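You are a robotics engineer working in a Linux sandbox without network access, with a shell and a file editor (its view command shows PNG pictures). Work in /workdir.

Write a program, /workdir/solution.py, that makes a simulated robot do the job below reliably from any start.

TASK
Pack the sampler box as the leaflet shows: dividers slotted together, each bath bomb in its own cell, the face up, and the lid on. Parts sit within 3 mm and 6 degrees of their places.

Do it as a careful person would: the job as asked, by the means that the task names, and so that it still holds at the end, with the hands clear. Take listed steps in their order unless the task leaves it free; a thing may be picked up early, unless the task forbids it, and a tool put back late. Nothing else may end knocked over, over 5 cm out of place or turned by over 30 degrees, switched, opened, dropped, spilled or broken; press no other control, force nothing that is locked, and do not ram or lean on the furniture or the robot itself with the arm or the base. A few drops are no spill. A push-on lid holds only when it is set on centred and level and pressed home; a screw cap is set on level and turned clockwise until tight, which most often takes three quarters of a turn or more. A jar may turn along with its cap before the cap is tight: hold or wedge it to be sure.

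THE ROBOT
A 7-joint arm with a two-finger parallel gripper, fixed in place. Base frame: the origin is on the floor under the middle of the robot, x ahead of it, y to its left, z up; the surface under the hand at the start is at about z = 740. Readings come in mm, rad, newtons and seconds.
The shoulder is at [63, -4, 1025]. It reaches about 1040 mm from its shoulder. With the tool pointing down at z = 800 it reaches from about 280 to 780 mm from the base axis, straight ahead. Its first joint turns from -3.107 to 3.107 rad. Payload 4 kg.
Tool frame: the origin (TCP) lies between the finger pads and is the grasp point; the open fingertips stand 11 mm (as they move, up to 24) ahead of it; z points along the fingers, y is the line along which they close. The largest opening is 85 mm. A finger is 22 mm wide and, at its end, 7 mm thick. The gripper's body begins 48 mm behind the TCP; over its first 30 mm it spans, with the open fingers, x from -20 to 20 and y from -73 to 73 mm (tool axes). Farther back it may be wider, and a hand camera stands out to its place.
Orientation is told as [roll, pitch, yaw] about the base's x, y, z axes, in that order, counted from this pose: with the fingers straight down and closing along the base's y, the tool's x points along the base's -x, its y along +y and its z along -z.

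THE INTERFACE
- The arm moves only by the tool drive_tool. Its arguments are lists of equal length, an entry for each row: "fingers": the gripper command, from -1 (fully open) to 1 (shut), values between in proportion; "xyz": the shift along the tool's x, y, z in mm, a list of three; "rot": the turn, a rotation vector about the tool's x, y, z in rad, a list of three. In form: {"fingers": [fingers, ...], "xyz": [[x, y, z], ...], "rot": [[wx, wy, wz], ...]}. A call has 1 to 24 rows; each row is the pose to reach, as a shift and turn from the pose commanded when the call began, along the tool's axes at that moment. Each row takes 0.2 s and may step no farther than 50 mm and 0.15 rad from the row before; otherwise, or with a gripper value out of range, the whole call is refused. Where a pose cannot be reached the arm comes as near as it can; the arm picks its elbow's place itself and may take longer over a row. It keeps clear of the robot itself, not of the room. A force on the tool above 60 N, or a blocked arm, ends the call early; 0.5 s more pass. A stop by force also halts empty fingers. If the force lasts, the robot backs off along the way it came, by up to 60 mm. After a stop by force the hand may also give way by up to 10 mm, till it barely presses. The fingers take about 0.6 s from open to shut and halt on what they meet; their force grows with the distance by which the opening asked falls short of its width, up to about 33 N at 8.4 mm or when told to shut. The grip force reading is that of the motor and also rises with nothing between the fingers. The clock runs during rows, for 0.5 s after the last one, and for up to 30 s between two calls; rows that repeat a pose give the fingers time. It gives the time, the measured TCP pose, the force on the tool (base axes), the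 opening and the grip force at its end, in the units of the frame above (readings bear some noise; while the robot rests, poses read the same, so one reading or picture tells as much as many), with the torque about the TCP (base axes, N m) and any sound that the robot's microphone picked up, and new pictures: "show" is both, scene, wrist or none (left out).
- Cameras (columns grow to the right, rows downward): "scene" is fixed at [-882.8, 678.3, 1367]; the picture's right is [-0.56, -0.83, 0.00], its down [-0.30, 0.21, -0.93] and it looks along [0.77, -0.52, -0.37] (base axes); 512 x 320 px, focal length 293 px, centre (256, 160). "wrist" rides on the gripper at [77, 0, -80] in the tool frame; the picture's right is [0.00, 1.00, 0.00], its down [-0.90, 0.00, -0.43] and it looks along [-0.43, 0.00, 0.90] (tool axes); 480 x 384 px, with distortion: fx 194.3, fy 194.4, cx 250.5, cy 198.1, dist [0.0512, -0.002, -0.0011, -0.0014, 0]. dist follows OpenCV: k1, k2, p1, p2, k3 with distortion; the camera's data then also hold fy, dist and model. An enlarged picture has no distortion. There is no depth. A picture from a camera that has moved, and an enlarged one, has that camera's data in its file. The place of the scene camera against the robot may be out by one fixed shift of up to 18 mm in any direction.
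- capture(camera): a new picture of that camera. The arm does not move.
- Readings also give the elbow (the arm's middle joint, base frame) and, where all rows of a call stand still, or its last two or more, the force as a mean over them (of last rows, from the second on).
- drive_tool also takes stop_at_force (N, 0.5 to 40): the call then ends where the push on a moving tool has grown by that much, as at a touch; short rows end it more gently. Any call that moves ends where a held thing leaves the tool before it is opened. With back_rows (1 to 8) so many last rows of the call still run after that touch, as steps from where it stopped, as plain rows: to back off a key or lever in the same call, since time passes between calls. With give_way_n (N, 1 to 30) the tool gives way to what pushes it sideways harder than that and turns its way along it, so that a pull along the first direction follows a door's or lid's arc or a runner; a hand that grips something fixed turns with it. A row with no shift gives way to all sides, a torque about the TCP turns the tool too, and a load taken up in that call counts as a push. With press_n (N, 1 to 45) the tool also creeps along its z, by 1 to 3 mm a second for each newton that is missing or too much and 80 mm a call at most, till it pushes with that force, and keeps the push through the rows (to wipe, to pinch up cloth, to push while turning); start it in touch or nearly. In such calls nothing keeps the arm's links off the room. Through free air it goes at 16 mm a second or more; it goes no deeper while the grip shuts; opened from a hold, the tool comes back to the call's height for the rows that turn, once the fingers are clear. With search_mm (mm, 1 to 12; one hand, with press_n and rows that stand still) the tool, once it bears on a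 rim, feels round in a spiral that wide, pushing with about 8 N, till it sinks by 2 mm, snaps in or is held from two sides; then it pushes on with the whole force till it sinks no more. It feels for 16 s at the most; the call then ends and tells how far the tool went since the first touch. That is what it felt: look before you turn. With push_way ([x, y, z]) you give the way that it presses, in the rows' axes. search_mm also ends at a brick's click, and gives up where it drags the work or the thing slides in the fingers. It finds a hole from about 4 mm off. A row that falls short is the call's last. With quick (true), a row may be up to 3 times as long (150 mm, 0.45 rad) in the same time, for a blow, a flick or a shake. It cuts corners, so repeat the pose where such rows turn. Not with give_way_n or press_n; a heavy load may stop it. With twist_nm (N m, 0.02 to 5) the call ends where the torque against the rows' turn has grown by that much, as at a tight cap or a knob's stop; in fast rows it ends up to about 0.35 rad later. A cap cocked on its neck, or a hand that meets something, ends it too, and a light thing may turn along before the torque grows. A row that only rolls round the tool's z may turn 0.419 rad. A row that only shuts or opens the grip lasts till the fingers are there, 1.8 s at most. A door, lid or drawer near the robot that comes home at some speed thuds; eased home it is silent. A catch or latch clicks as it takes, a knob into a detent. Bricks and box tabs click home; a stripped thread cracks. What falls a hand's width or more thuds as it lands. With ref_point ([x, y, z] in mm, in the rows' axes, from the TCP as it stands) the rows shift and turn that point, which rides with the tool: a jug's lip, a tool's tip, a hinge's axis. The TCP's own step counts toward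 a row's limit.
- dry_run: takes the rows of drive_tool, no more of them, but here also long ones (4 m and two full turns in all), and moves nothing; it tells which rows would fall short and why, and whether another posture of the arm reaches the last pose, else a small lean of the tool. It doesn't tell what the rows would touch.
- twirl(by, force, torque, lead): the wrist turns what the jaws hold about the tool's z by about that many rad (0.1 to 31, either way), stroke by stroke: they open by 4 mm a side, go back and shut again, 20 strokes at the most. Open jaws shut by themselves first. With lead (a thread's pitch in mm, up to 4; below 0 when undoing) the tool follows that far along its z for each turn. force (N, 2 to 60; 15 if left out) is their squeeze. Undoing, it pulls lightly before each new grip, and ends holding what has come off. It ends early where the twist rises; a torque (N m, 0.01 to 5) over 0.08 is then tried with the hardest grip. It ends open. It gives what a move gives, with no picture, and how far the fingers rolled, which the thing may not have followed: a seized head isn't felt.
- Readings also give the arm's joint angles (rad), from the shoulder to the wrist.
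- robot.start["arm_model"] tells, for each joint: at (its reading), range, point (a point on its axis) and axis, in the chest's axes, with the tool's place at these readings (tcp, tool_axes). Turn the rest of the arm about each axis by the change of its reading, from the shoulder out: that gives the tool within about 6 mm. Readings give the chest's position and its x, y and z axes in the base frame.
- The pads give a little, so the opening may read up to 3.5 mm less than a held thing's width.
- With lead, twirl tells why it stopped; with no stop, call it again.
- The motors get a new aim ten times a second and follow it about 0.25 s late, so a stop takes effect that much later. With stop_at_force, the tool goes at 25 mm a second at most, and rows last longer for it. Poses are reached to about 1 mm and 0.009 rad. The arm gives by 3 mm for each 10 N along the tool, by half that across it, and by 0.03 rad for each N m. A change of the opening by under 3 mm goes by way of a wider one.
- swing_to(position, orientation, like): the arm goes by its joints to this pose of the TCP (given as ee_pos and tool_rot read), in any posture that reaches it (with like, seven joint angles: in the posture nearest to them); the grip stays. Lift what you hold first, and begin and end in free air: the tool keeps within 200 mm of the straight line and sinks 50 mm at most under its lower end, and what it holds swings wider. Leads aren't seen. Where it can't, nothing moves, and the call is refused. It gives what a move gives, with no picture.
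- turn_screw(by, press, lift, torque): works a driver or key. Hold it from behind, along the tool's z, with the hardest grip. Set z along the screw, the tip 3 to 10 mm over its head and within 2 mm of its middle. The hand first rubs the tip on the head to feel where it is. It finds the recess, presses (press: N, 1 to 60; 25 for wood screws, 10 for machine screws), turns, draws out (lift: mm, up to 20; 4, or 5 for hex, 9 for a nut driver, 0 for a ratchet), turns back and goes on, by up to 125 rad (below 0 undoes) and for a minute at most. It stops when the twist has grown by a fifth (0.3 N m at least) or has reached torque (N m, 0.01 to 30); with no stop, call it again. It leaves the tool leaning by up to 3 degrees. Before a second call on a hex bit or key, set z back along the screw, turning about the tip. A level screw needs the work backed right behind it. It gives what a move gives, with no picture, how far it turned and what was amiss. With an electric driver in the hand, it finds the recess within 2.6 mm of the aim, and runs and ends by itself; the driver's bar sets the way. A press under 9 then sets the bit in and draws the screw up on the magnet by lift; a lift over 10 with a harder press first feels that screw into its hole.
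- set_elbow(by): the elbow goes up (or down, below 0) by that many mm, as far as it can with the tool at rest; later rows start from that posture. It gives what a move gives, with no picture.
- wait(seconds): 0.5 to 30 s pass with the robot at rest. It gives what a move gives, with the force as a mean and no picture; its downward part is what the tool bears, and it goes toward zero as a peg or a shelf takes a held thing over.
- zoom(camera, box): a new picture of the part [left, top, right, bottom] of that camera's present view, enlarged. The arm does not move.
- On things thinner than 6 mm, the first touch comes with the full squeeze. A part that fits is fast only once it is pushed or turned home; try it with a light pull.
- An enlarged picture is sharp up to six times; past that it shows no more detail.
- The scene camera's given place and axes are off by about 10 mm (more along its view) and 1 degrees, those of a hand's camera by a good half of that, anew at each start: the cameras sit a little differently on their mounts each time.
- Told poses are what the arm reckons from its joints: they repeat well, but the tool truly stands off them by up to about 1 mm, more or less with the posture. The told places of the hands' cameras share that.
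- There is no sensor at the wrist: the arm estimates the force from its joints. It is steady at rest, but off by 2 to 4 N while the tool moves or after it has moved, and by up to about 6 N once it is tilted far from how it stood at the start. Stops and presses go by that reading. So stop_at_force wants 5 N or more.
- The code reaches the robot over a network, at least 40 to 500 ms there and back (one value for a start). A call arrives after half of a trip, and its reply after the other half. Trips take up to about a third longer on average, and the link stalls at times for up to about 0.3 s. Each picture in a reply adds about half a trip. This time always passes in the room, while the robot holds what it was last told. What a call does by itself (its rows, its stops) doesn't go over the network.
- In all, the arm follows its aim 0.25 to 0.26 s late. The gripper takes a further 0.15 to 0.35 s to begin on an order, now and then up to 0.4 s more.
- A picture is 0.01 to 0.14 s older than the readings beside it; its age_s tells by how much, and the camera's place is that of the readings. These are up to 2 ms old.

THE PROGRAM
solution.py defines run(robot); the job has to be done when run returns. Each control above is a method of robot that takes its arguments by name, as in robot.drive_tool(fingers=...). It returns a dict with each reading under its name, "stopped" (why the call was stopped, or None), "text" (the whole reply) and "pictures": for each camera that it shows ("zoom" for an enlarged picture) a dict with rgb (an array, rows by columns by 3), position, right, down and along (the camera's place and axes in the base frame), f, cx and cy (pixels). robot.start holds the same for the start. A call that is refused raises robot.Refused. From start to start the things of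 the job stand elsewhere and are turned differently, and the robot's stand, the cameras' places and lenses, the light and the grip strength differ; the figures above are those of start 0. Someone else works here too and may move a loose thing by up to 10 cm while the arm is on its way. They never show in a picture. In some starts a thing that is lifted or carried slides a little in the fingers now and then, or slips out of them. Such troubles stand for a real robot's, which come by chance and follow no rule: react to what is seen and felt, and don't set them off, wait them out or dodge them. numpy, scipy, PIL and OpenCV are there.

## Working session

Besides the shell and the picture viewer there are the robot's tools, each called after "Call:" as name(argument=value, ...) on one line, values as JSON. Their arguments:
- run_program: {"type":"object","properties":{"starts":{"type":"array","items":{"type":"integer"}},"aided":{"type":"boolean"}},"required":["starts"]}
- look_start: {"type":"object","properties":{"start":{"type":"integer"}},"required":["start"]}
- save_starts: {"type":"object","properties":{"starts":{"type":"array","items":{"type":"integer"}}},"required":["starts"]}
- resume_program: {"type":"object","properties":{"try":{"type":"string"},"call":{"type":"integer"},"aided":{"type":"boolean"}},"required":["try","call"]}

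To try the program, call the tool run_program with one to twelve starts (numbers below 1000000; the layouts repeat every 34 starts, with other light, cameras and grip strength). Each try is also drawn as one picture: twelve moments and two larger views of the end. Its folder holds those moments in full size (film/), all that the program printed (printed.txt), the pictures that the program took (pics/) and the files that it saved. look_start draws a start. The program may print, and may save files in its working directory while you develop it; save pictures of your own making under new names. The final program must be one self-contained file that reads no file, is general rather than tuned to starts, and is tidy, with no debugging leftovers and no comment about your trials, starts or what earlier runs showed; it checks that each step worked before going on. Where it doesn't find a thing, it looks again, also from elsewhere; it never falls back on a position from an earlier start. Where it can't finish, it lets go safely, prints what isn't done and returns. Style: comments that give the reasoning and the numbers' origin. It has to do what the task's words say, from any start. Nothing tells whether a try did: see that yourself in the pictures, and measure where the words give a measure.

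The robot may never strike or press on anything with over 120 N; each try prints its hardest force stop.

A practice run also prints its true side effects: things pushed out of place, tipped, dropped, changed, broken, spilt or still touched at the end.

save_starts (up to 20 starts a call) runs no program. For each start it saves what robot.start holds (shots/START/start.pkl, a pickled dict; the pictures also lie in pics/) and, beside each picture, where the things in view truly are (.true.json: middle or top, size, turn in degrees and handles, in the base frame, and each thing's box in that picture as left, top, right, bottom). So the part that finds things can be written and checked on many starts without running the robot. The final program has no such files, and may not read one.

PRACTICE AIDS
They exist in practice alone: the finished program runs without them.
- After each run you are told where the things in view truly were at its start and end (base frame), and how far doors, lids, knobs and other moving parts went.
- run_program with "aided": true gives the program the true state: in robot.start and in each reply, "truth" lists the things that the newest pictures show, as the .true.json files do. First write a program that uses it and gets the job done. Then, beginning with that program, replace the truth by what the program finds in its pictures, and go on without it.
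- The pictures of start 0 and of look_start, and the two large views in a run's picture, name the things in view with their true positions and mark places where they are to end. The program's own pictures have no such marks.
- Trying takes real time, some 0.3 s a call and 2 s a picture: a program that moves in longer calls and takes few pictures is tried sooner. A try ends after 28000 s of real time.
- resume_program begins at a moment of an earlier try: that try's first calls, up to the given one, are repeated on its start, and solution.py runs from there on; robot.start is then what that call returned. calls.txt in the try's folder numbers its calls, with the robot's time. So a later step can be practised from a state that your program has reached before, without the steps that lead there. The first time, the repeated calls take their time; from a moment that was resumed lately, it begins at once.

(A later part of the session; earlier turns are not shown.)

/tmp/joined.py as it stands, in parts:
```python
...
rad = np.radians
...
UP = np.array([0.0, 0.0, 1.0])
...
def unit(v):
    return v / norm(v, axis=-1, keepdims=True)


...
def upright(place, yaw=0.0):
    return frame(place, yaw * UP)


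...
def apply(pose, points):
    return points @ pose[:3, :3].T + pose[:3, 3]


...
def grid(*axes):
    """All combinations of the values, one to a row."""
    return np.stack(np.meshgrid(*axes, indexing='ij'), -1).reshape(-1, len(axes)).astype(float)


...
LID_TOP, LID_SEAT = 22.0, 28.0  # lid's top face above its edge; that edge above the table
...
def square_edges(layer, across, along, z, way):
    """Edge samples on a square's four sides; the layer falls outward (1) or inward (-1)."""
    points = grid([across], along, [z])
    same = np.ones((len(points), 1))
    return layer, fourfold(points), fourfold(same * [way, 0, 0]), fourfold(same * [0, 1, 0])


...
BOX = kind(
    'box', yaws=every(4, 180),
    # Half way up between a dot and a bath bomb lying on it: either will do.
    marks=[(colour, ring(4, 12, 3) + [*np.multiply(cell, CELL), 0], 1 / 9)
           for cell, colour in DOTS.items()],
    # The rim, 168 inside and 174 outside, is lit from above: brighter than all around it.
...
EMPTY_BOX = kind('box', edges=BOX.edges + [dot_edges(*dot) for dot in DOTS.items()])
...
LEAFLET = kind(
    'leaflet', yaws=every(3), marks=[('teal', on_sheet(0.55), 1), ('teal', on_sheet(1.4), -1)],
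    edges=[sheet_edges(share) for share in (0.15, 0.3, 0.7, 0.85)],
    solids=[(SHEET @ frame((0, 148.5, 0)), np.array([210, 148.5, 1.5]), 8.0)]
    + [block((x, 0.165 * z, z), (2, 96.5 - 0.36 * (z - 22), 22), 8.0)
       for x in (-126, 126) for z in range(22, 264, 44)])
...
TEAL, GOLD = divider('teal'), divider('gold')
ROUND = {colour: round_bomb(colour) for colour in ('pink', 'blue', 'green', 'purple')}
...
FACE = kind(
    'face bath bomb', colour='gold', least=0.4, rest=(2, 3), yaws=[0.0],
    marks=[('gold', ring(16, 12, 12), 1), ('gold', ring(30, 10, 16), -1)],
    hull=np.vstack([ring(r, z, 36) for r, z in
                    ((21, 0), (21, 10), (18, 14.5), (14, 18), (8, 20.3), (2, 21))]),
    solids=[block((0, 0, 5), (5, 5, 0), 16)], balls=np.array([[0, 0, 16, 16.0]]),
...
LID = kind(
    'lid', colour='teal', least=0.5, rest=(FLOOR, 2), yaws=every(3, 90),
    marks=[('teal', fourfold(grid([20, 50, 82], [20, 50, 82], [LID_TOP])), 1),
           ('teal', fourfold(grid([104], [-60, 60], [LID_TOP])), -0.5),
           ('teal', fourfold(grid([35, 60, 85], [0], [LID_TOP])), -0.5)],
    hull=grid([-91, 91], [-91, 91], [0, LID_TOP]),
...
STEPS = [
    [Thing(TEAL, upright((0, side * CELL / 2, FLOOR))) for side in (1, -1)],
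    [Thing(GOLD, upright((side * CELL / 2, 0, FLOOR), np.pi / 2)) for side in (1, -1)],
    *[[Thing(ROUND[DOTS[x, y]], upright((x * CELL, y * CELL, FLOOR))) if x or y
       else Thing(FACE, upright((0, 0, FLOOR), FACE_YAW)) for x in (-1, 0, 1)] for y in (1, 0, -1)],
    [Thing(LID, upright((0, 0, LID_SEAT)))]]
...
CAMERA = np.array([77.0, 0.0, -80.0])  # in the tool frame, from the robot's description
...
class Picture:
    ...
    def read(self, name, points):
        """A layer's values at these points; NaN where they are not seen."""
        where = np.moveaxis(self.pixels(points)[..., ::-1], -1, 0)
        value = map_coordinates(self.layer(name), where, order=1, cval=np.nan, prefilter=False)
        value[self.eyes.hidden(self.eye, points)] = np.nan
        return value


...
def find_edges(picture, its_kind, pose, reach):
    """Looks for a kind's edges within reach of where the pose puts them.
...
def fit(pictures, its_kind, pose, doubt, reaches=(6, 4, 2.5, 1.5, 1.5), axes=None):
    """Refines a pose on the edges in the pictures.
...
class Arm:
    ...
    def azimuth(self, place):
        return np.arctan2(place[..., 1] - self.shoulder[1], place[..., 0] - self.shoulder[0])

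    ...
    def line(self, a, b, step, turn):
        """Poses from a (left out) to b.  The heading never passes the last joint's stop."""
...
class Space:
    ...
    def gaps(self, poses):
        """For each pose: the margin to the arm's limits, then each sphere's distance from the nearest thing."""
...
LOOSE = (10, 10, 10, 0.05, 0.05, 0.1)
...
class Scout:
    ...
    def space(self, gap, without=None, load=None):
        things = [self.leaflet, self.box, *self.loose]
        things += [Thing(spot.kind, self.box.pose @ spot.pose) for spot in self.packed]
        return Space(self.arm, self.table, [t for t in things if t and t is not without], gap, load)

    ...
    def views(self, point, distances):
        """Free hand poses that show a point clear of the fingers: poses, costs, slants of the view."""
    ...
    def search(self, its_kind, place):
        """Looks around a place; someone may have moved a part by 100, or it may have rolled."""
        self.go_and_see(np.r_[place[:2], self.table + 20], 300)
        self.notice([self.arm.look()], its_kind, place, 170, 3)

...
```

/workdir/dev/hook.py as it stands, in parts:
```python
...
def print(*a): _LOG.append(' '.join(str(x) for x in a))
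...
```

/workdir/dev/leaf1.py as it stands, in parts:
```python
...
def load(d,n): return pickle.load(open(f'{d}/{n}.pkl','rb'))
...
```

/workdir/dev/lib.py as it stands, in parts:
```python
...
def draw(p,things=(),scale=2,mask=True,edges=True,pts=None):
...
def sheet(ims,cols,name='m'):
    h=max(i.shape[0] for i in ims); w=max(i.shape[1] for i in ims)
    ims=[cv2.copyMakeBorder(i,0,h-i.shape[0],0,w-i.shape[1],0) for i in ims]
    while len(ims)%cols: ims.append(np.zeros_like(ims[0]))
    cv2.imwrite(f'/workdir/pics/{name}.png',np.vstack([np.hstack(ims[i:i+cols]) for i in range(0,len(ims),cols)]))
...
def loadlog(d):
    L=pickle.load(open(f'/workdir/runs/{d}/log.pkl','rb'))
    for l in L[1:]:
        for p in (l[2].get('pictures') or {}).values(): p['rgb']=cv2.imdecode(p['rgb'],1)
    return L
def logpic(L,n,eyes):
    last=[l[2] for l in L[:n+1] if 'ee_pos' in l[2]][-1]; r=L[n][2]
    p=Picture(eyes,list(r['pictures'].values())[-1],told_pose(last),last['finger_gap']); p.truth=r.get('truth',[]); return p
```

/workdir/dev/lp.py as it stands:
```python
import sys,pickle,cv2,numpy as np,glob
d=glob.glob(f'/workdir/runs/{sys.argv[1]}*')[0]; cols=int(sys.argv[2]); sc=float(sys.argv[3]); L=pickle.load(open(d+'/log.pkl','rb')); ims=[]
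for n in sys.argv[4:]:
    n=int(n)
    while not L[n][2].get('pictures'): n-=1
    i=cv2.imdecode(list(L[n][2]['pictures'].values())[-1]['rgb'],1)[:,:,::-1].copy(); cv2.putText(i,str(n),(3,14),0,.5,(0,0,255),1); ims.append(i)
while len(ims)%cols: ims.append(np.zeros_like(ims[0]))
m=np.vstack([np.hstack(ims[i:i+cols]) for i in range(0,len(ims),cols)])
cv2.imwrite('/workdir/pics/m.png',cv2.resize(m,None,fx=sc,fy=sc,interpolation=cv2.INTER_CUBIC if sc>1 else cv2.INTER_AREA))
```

Call:
resume_program(try="021_start0", call=117, aided=true)

```text
start 0: the program ran to its end; ended at 319 s after 21 calls; force stops 0; side effects: none; picture: runs/028_start0/film.png
truly, at the start (base frame, mm): sampler box middle [495.0, 247.0, 763.0], turned -1.0 degrees; card divider middle [584.0, -64.0, 758.0], turned -46.0 degrees; card divider middle [608.0, -41.0, 758.0], turned -46.0 degrees; card divider middle [632.0, -18.0, 758.0], turned -46.0 degrees; card divider middle [655.0, 5.0, 758.0], turned -46.0 degrees; mini bath bomb middle [107.0, 500.0, 758.0], turned -79.0 degrees; mini bath bomb middle [237.0, 346.0, 762.0], turned -17.0 degrees; mini bath bomb middle [359.0, 479.0, 762.0], turned 35.0 degrees; mini bath bomb middle [368.0, 124.0, 758.0], turned 49.0 degrees; mini face bath bomb middle [378.0, 657.0, 751.0], turned -132.0 degrees; mini bath bomb middle [122.0, 312.0, 758.0], turned -73.0 degrees; mini bath bomb middle [322.0, 175.0, 758.0], turned -37.0 degrees; mini bath bomb middle [279.0, 287.0, 762.0], turned -164.0 degrees; mini bath bomb middle [148.0, 409.0, 762.0], turned 75.0 degrees; sampler lid middle [744.0, 90.0, 765.0], turned -46.0 degrees; bath bomb pan middle [296.0, 416.0, 745.0], turned -45.0 degrees
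truly, at the end (base frame, mm): sampler box middle [495.0, 251.0, 763.0], turned -2.0 degrees; mini bath bomb middle [240.0, 423.0, 760.0], turned -89.0 degrees; mini bath bomb middle [237.0, 346.0, 762.0], turned -17.0 degrees; mini bath bomb middle [359.0, 479.0, 762.0], turned 35.0 degrees; mini bath bomb middle [368.0, 124.0, 758.0], turned 49.0 degrees; mini face bath bomb middle [378.0, 657.0, 751.0], turned -132.0 degrees; mini bath bomb middle [122.0, 312.0, 758.0], turned -73.0 degrees; mini bath bomb middle [322.0, 175.0, 758.0], turned -37.0 degrees; mini bath bomb middle [279.0, 287.0, 762.0], turned -164.0 degrees; mini bath bomb middle [148.0, 409.0, 762.0], turned 75.0 degrees; sampler lid middle [743.0, 88.0, 765.0], turned -46.0 degrees; bath bomb pan middle [296.0, 416.0, 745.0], turned -45.0 degrees; red air hose middle [206.0, 701.0, 751.0]; blue air hose middle [227.0, 729.0, 755.0]; red hose plug middle [362.0, 729.0, 785.0], turned -45.0 degrees; blue hose plug middle [323.0, 768.0, 785.0], turned -45.0 degrees
120 [ 0.02 -0.03  1.  ] (274 365 819 h120 p10 r0)
123 [-0.33 -0.49  0.81] (219 441 825 h-90 p-12 r20)
126 [-0.53  0.26  0.81] (230 397 825 h120 p-12 r-20)
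129 [ 0.48 -0.28  0.83] (316 380 774 h150 p42 r0)
132 [0.25 0.43 0.87] (232 409 829 h60 p-12 r0)
[{'name': 'mini bath bomb', 'centre': [240.0, 423.0, 760.0], 'size': [40.0, 40.0, 36.0], 'yaw': -89.0, 'tilt': 122, 'foot_top_z': [728.0, 793.0]}]
134 [ 0.02 -0.03  1.  ] (182 351 819 h120 p10 r0)
138 [-0.19 -0.56  0.81] (123 421 825 h-75 p-12 r20)
Traceback (most recent call last):
  File "solution.py", line 1546, in run
    (EXPERIMENT or Packer.finish)(p)
    ~~~~~~~~~~~~~~~~~~~~~~~~~~~~~^^^
  File "solution.py",
calls 138 pictures 125 clock 319.0 cpu 19
```

View /workdir/runs/028_start0/v.png

```text
The path /workdir/runs/028_start0/v.png does not exist. Please provide a valid path.
```

```bash
cd /workdir && tail -12 runs/028_start0/log.txt | cut -c1-200; python3 dev/lp.py 028 3 0.9 120 123 126 129 132 138
```

```text
    ~~~~~~~~~~~~~~~~~~~~~~~~~~~~~^^^
  File "solution.py", line 1565, in EXPERIMENT
    i=np.argmin(np.arccos(np.clip(d@w,-1,1))+.1*cost); p.travel(poses[i])
                                                       ~~~~~~~~^^^^^^^^^^
  File "solution.py", line 884, in travel
    self.arm.move(*space.route(self.arm.pose, goal), step=28 if self.held else 44)
                   ~~~~~~~~~~~^^^^^^^^^^^^^^^^^^^^^
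  File "solution.py", line 805, in route
    raise Mishap('no free way was found for the hand')
<run_path>.Mishap: no free way was found for the hand

calls 138 pictures 125 clock 319.0 cpu 19
```

View /workdir/pics/m.png

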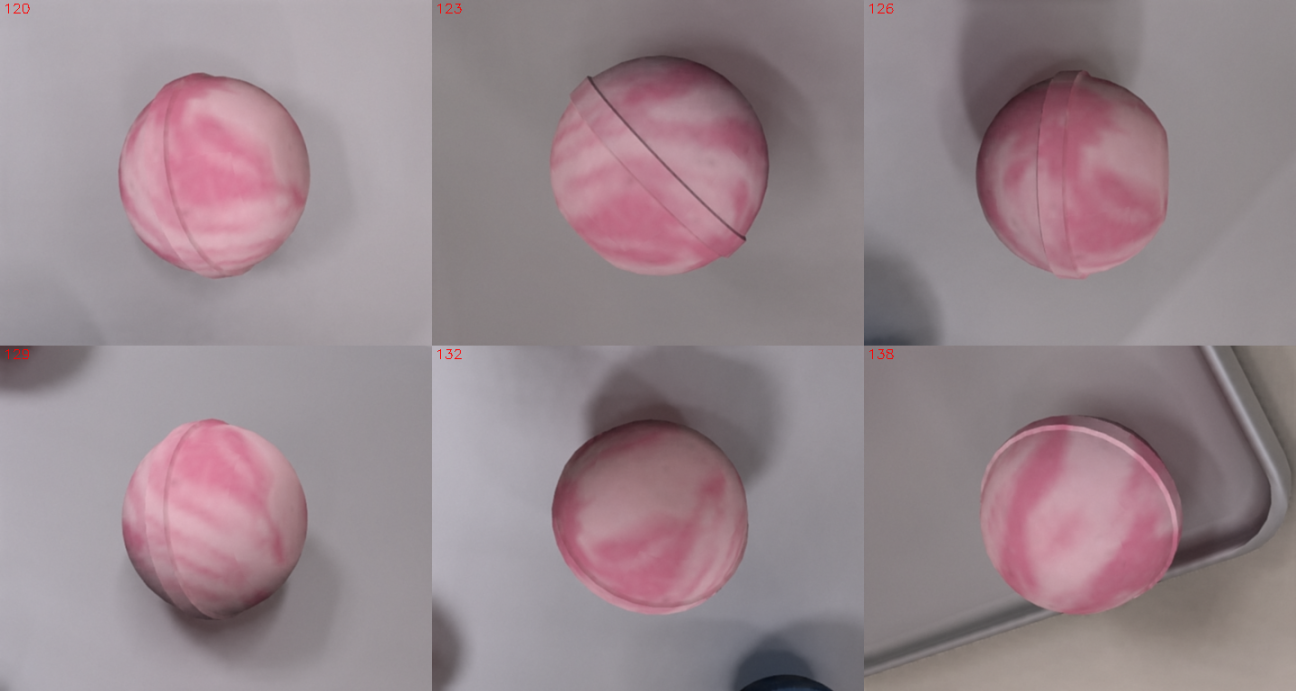

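```bash
cd /workdir && cat > /tmp/g.py <<'E'
import re,glob,sys,numpy as np
rows=[]
for f in sum([glob.glob(f'runs/{a}*/log.txt') for a in sys.argv[1:]],[])+['runs/020_start5/printed.txt']:
    T=open(f).read().split('\n')
    for i,l in enumerate(T):
        m=re.search(r'picked (pink|blue|green|purple).*\((\S+) (\S+) (\S+) h(\S+) p(\S+) r(\S+)\) gap (\S+)',l)
        if not m: continue
        p=[x for x in T[:i] if 'pick fit' in x][-1]
        q=re.search(r'err \[(.*)\] yaw (\S+) tilt (\S+)',p); e=np.array(q[1].split(),float)
        h,pi,r,g=map(float,m.groups()[4:])
        if float(m[4])>815: continue
        rows.append(((float(q[2])-h)%180,pi,r,g,e[2],m[1],'SLIP' if 'left the tool' in T[i+1] else ''))
for r in sorted(rows): print('%4.0f p%3.0f r%3.0f gap %.1f dz %4.1f -> %.1f %s %s'%(*r[:5],r[3]+.85*r[4],*r[5:]))
E
python3 /tmp/g.py 021 | paste - -
```

```text
   1 p -0 r  0 gap 35.3 dz  0.0 -> 35.3 blue 	   2 p -5 r  0 gap 34.6 dz  0.3 -> 34.9 pink 
   2 p -5 r  0 gap 35.6 dz -0.6 -> 35.1 green 	   4 p -5 r -0 gap 35.6 dz -0.7 -> 35.0 green 
   4 p -0 r  5 gap 34.7 dz -0.7 -> 34.1 green 	   4 p  5 r  0 gap 36.1 dz -0.9 -> 35.3 green 
  10 p  0 r -5 gap 34.4 dz -0.1 -> 34.3 pink 	  11 p -0 r  5 gap 33.6 dz  0.7 -> 34.2 pink SLIP
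  15 p  0 r  0 gap 35.3 dz -0.6 -> 34.8 purple 	  17 p  0 r  5 gap 34.7 dz  0.2 -> 34.9 pink 
  19 p  0 r -5 gap 35.3 dz  0.4 -> 35.6 pink 	  21 p -0 r  0 gap 34.8 dz  0.1 -> 34.9 blue 
  22 p -0 r -0 gap 34.9 dz -0.6 -> 34.4 blue 	  22 p  5 r -0 gap 35.2 dz  0.3 -> 35.5 green 
  31 p  0 r  5 gap 37.7 dz -5.4 -> 33.1 pink 	  38 p -0 r -0 gap 35.2 dz -0.4 -> 34.9 purple 
  38 p  5 r  0 gap 35.2 dz  0.2 -> 35.4 green 	  44 p -0 r -5 gap 35.2 dz -0.0 -> 35.2 pink 
  44 p  0 r -0 gap 34.6 dz  0.0 -> 34.6 purple 	  44 p -0 r  5 gap 35.2 dz -0.1 -> 35.1 pink 
  47 p 20 r -0 gap 32.5 dz -0.6 -> 32.0 purple 	  53 p  5 r -0 gap 33.3 dz -0.5 -> 32.9 pink 
  57 p  0 r  0 gap 34.3 dz  0.1 -> 34.4 blue 	  62 p  0 r  5 gap 34.8 dz -0.2 -> 34.6 pink 
  62 p  5 r  5 gap 33.6 dz -0.9 -> 32.8 green 	  69 p -0 r  5 gap 35.5 dz  0.2 -> 35.7 green 
  70 p  0 r -5 gap 35.6 dz  0.7 -> 36.2 pink 	  83 p -0 r -5 gap 34.3 dz  0.7 -> 34.9 green 
  84 p -5 r -0 gap 35.8 dz -1.2 -> 34.8 pink 	  88 p  0 r -0 gap 34.8 dz -0.1 -> 34.7 purple 
  90 p -0 r  5 gap 35.3 dz -0.2 -> 35.1 pink 	 106 p -5 r  0 gap 35.1 dz -0.4 -> 34.8 pink 
 106 p 10 r  0 gap 35.5 dz -0.6 -> 35.0 blue 	 108 p 10 r  0 gap 35.6 dz -0.0 -> 35.6 blue 
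 109 p -5 r  0 gap 36.1 dz -0.1 -> 36.0 green 	 111 p 10 r  0 gap 35.6 dz -0.1 -> 35.5 blue SLIP
 114 p -0 r -5 gap 36.5 dz -0.6 -> 36.0 green 	 126 p  5 r -0 gap 36.3 dz  0.5 -> 36.7 purple 
 129 p  0 r -0 gap 35.8 dz -0.4 -> 35.5 purple 	 132 p -0 r  0 gap 34.6 dz  0.1 -> 34.7 blue 
 132 p  5 r  0 gap 35.3 dz -1.0 -> 34.4 green 	 133 p  0 r  0 gap 35.2 dz -0.1 -> 35.1 blue 
 138 p -0 r  0 gap 35.2 dz -0.1 -> 35.1 purple 	 141 p -0 r -0 gap 36.0 dz -0.3 -> 35.7 blue 
 145 p  0 r  5 gap 35.6 dz  0.4 -> 35.9 green 	 147 p -0 r -0 gap 36.1 dz  0.6 -> 36.6 blue 
 153 p -0 r  0 gap 36.9 dz -0.5 -> 36.5 purple 	 157 p  5 r  0 gap 35.5 dz -0.2 -> 35.3 green 
 158 p  0 r -0 gap 36.1 dz -0.7 -> 35.5 blue 	 159 p -0 r  0 gap 35.6 dz -0.3 -> 35.3 purple 
 166 p -0 r  0 gap 34.3 dz  1.0 -> 35.1 purple 	 169 p -0 r -0 gap 35.3 dz -0.5 -> 34.9 purple 
 170 p -0 r  5 gap 34.7 dz -0.1 -> 34.6 pink 	 174 p -0 r  0 gap 35.1 dz  0.1 -> 35.2 blue 
 175 p -0 r  0 gap 35.6 dz -0.6 -> 35.1 blue 	
```

```bash
cd /workdir && cat > /tmp/a.py <<'E'
exec(open('/workdir/dev/lib.py').read())
import io
def state(d,n,**kw):
    class R: pass
    K=[BOX,EMPTY_BOX,LEAFLET,TEAL,GOLD,FACE,LID,*ROUND.values(),*sum(STEPS,[])]
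    class U(pickle.Unpickler):
        def persistent_load(s,i): return None if i<0 else K[i]
        def find_class(s,m,n): return globals()[n] if n in ('Packer','Arm','Eyes','Thing','Picture') else super().find_class(m,n)
    S=pickle.load(open(f'/workdir/runs/{d}/states.pkl','rb')); k=max(i for i in S if i<=n)
    return U(io.BytesIO(S[k])).load()
ims=[]
for d,ns in (('021_start3',(310,312,317)),('021_start6',(315,330))):
    L=loadlog(d)
    for n in ns:
        P=state(d,n); p=logpic(L,n,P.eyes); t=[t for t in p.truth if t['name']=='sampler lid'][0]
        pose=upright(np.array(t['centre'])+[.5,1,-21.5],rad(t['yaw']))
        q,sh=fit([p],LID,pose,(5,5,.1,.01,.01,.1))
        pts,pl,c,nv=find_edges(p,LID,q,4); miss=((apply(q,pts)-p.eye)*pl).sum(1)
        w=apply(q,pts); out=np.sign(((w-apply(q,LID_TOP*UP))*pl).sum(1))
        rib=np.minimum(abs(pts[:,0]),abs(pts[:,1]))<7.4; rib&=np.maximum(abs(pts[:,0]),abs(pts[:,1]))<88
        side=np.where(abs(pts[:,:2])<7.4,np.sign(pts[:,:2]),0)@q[:2,:2].T
        print(n,sh,nv,len(pts),t['size'],'ribbon',rib.sum(),np.percentile((miss*np.sign((side*pl[:,:2]).sum(1)))[rib],[10,50,90]).round(2),'outline',(~rib).sum(),np.percentile((miss*out)[~rib],[10,50,90]).round(2))
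        ims.append(draw(p,[(LID,q)],1,False))
sheet(ims,3)
E
python3 /tmp/a.py; sed -n '/^import io/,/return U/p' /tmp/a.py >> dev/lib.py
```

```text
310 0.445 195 184 [182.0, 182.0, 43.0] ribbon 80 [-3.48 -1.81 -0.04] outline 104 [0.01 0.17 1.96]
312 0.6211180124223602 157 151 [182.0, 182.0, 43.0] ribbon 60 [-2.82 -1.87 -0.48] outline 91 [-0.22  0.06  0.65]
317 0.6554621848739496 114 109 [182.0, 182.0, 43.0] ribbon 42 [-3.12 -0.73  0.37] outline 67 [-0.09  0.11  2.98]
315 0.4631578947368421 189 178 [182.0, 182.0, 43.0] ribbon 80 [-3.5  -1.93 -0.22] outline 98 [-0.1   0.21  1.84]
330 0.48205128205128206 194 182 [182.0, 182.0, 43.0] ribbon 80 [-3.31 -1.88 -0.17] outline 102 [-0.04  0.12  1.69]
```

View /workdir/pics/m.png

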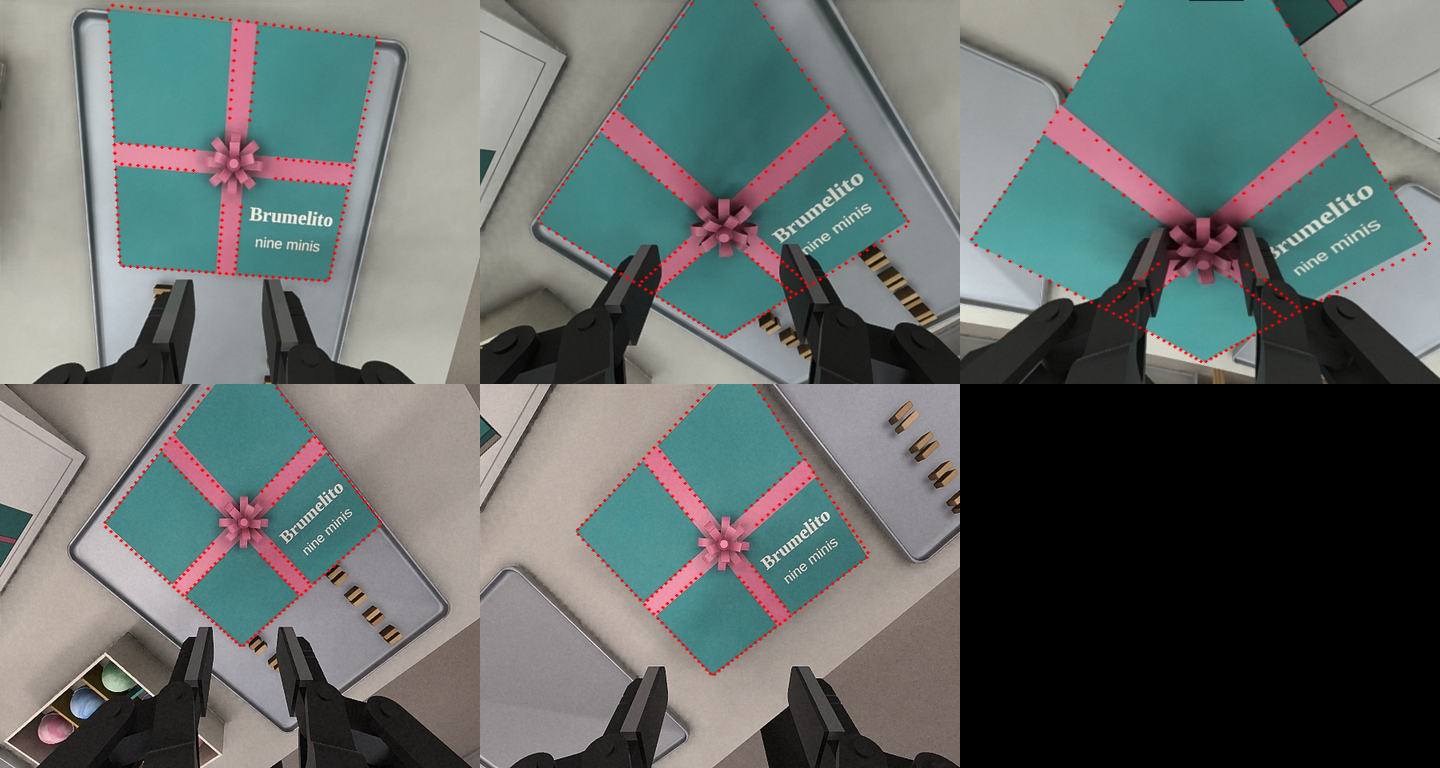

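```bash
cd /workdir && cat > /tmp/a.py <<'E'
exec(open('/workdir/dev/lib.py').read())
P_=[]
for d,ns in (('021_start3',(310,312,317)),('021_start6',(315,318,323,330))):
    L=loadlog(d)
    for n in ns:
        P=state(d,n); p=logpic(L,n,P.eyes); t=[t for t in p.truth if t['name']=='sampler lid'][0]; P_.append((p,t))
for top in (20,21):
  for w in (8.5,9,9.5):
    LID.hull=grid([-91,91],[-91,91],[0,top]); LID.edges=[square_edges('teal',w,np.r_[-86:-31:6,32:87:6],top,-1)]
    o=[]
    for p,t in P_:
        pose=upright(np.array(t['centre'])+[.5,1,-21.5],rad(t['yaw']))
        q,sh=fit([p],LID,pose,LOOSE); o.append('%.2f/%.1f'%(sh,q[2,3]-pose[2,3]))
    print(top,w,o)
E
python3 /tmp/a.py
```

```text
20 8.5 ['0.94/0.2', '0.74/0.7', '0.93/0.1', '0.77/0.4', '0.90/0.7', '0.95/0.0', '0.93/0.6']
20 9 ['0.94/0.3', '0.96/1.1', '0.95/0.3', '0.93/0.4', '0.94/0.8', '0.95/0.1', '0.94/0.6']
20 9.5 ['0.94/0.2', '0.96/1.0', '0.94/0.2', '0.93/0.3', '0.95/0.6', '0.95/-0.0', '0.94/0.5']
21 8.5 ['0.94/-0.8', '0.74/-0.3', '0.93/-0.9', '0.77/-0.6', '0.90/-0.3', '0.95/-1.0', '0.93/-0.4']
21 9 ['0.94/-0.7', '0.96/0.1', '0.95/-0.7', '0.93/-0.6', '0.94/-0.2', '0.95/-0.9', '0.94/-0.4']
21 9.5 ['0.94/-0.8', '0.96/-0.0', '0.94/-0.8', '0.93/-0.7', '0.95/-0.4', '0.95/-1.0', '0.94/-0.5']
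```

```bash
cd /workdir && cat > /tmp/a.py <<'E'
exec(open('/workdir/dev/lib.py').read())
p=state('021_start0',117); L=loadlog('028_start0')
p.arm.reply=[l[2] for l in L if 'ee_pos' in l[2]][-1]; p.arm.asked=85
pt=np.array((148,409,761.)); poses,cost,slant=p.views(pt,[150])
eyes=poses[:,:3,3]+poses[:,:3,:3]@CAMERA; d=unit(eyes-pt); az=p.arm.azimuth(pt); a,s=90,45
w=np.array([np.cos(az+rad(a))*np.sin(rad(s)),np.sin(az+rad(a))*np.sin(rad(s)),np.cos(rad(s))])
b=poses[np.argmin(np.arccos(np.clip(d@w,-1,1))+.1*cost)]; a=p.arm.pose
H=lambda T:'(%.0f %.0f %.0f h%.0f p%.0f r%.0f)'%(*T[:3,3],*np.degrees(Rotation.from_matrix(T[:3,:3]*[1,-1,-1]).as_euler('ZYX')*[1,-1,1]))
S=p.space(85); print(H(a),H(b),np.degrees(p.arm.azimuth(a[:3,3])))
for q in [a,*p.arm.line(a,b,40,.25)]: g=S.gaps(q[None])[0]; print(H(q),g[0].round(),g[1:].min().round())
E
python3 /tmp/a.py
```

```text
Traceback (most recent call last):
  File "/tmp/a.py", line 2, in <module>
    p=state('021_start0',117); L=loadlog('028_start0')
                                 ~~~~~~~^^^^^^^^^^^^^^
  File "<string>", line 31, in loadlog
cv2.error: OpenCV(4.12.0) /io/opencv/modules/imgcodecs/src/loadsave.cpp:1268: error: (-215:Assertion failed) buf.checkVector(1, CV_8U) > 0 in function 'imdecode_'
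```

```bash
cd /workdir && sed -i "s/    for l in L\[1:\]:/    for l in [l for l in L if l[0]!='start']:/" dev/lib.py && python3 /tmp/a.py
```

```text
(124 422 825 h-75 p-12 r20) (63 432 774 h-15 p42 r0) 81.40609747190244
(124 422 825 h-75 p-12 r20) 20.0 51.0
(118 423 820 h-69 p-6 r18) -7.0 50.0
(112 424 815 h-63 p-1 r16) -69.0 45.0
(106 425 810 h-57 p4 r14) -67.0 42.0
(100 426 805 h-51 p10 r12) -40.0 41.0
(94 427 800 h-45 p15 r10) -21.0 39.0
(88 428 795 h-39 p20 r8) -8.0 35.0
(81 429 790 h-33 p26 r6) 2.0 32.0
(75 430 785 h-27 p31 r4) 8.0 28.0
(69 431 779 h-21 p37 r2) 12.0 24.0
(63 432 774 h-15 p42 r0) 14.0 20.0
```

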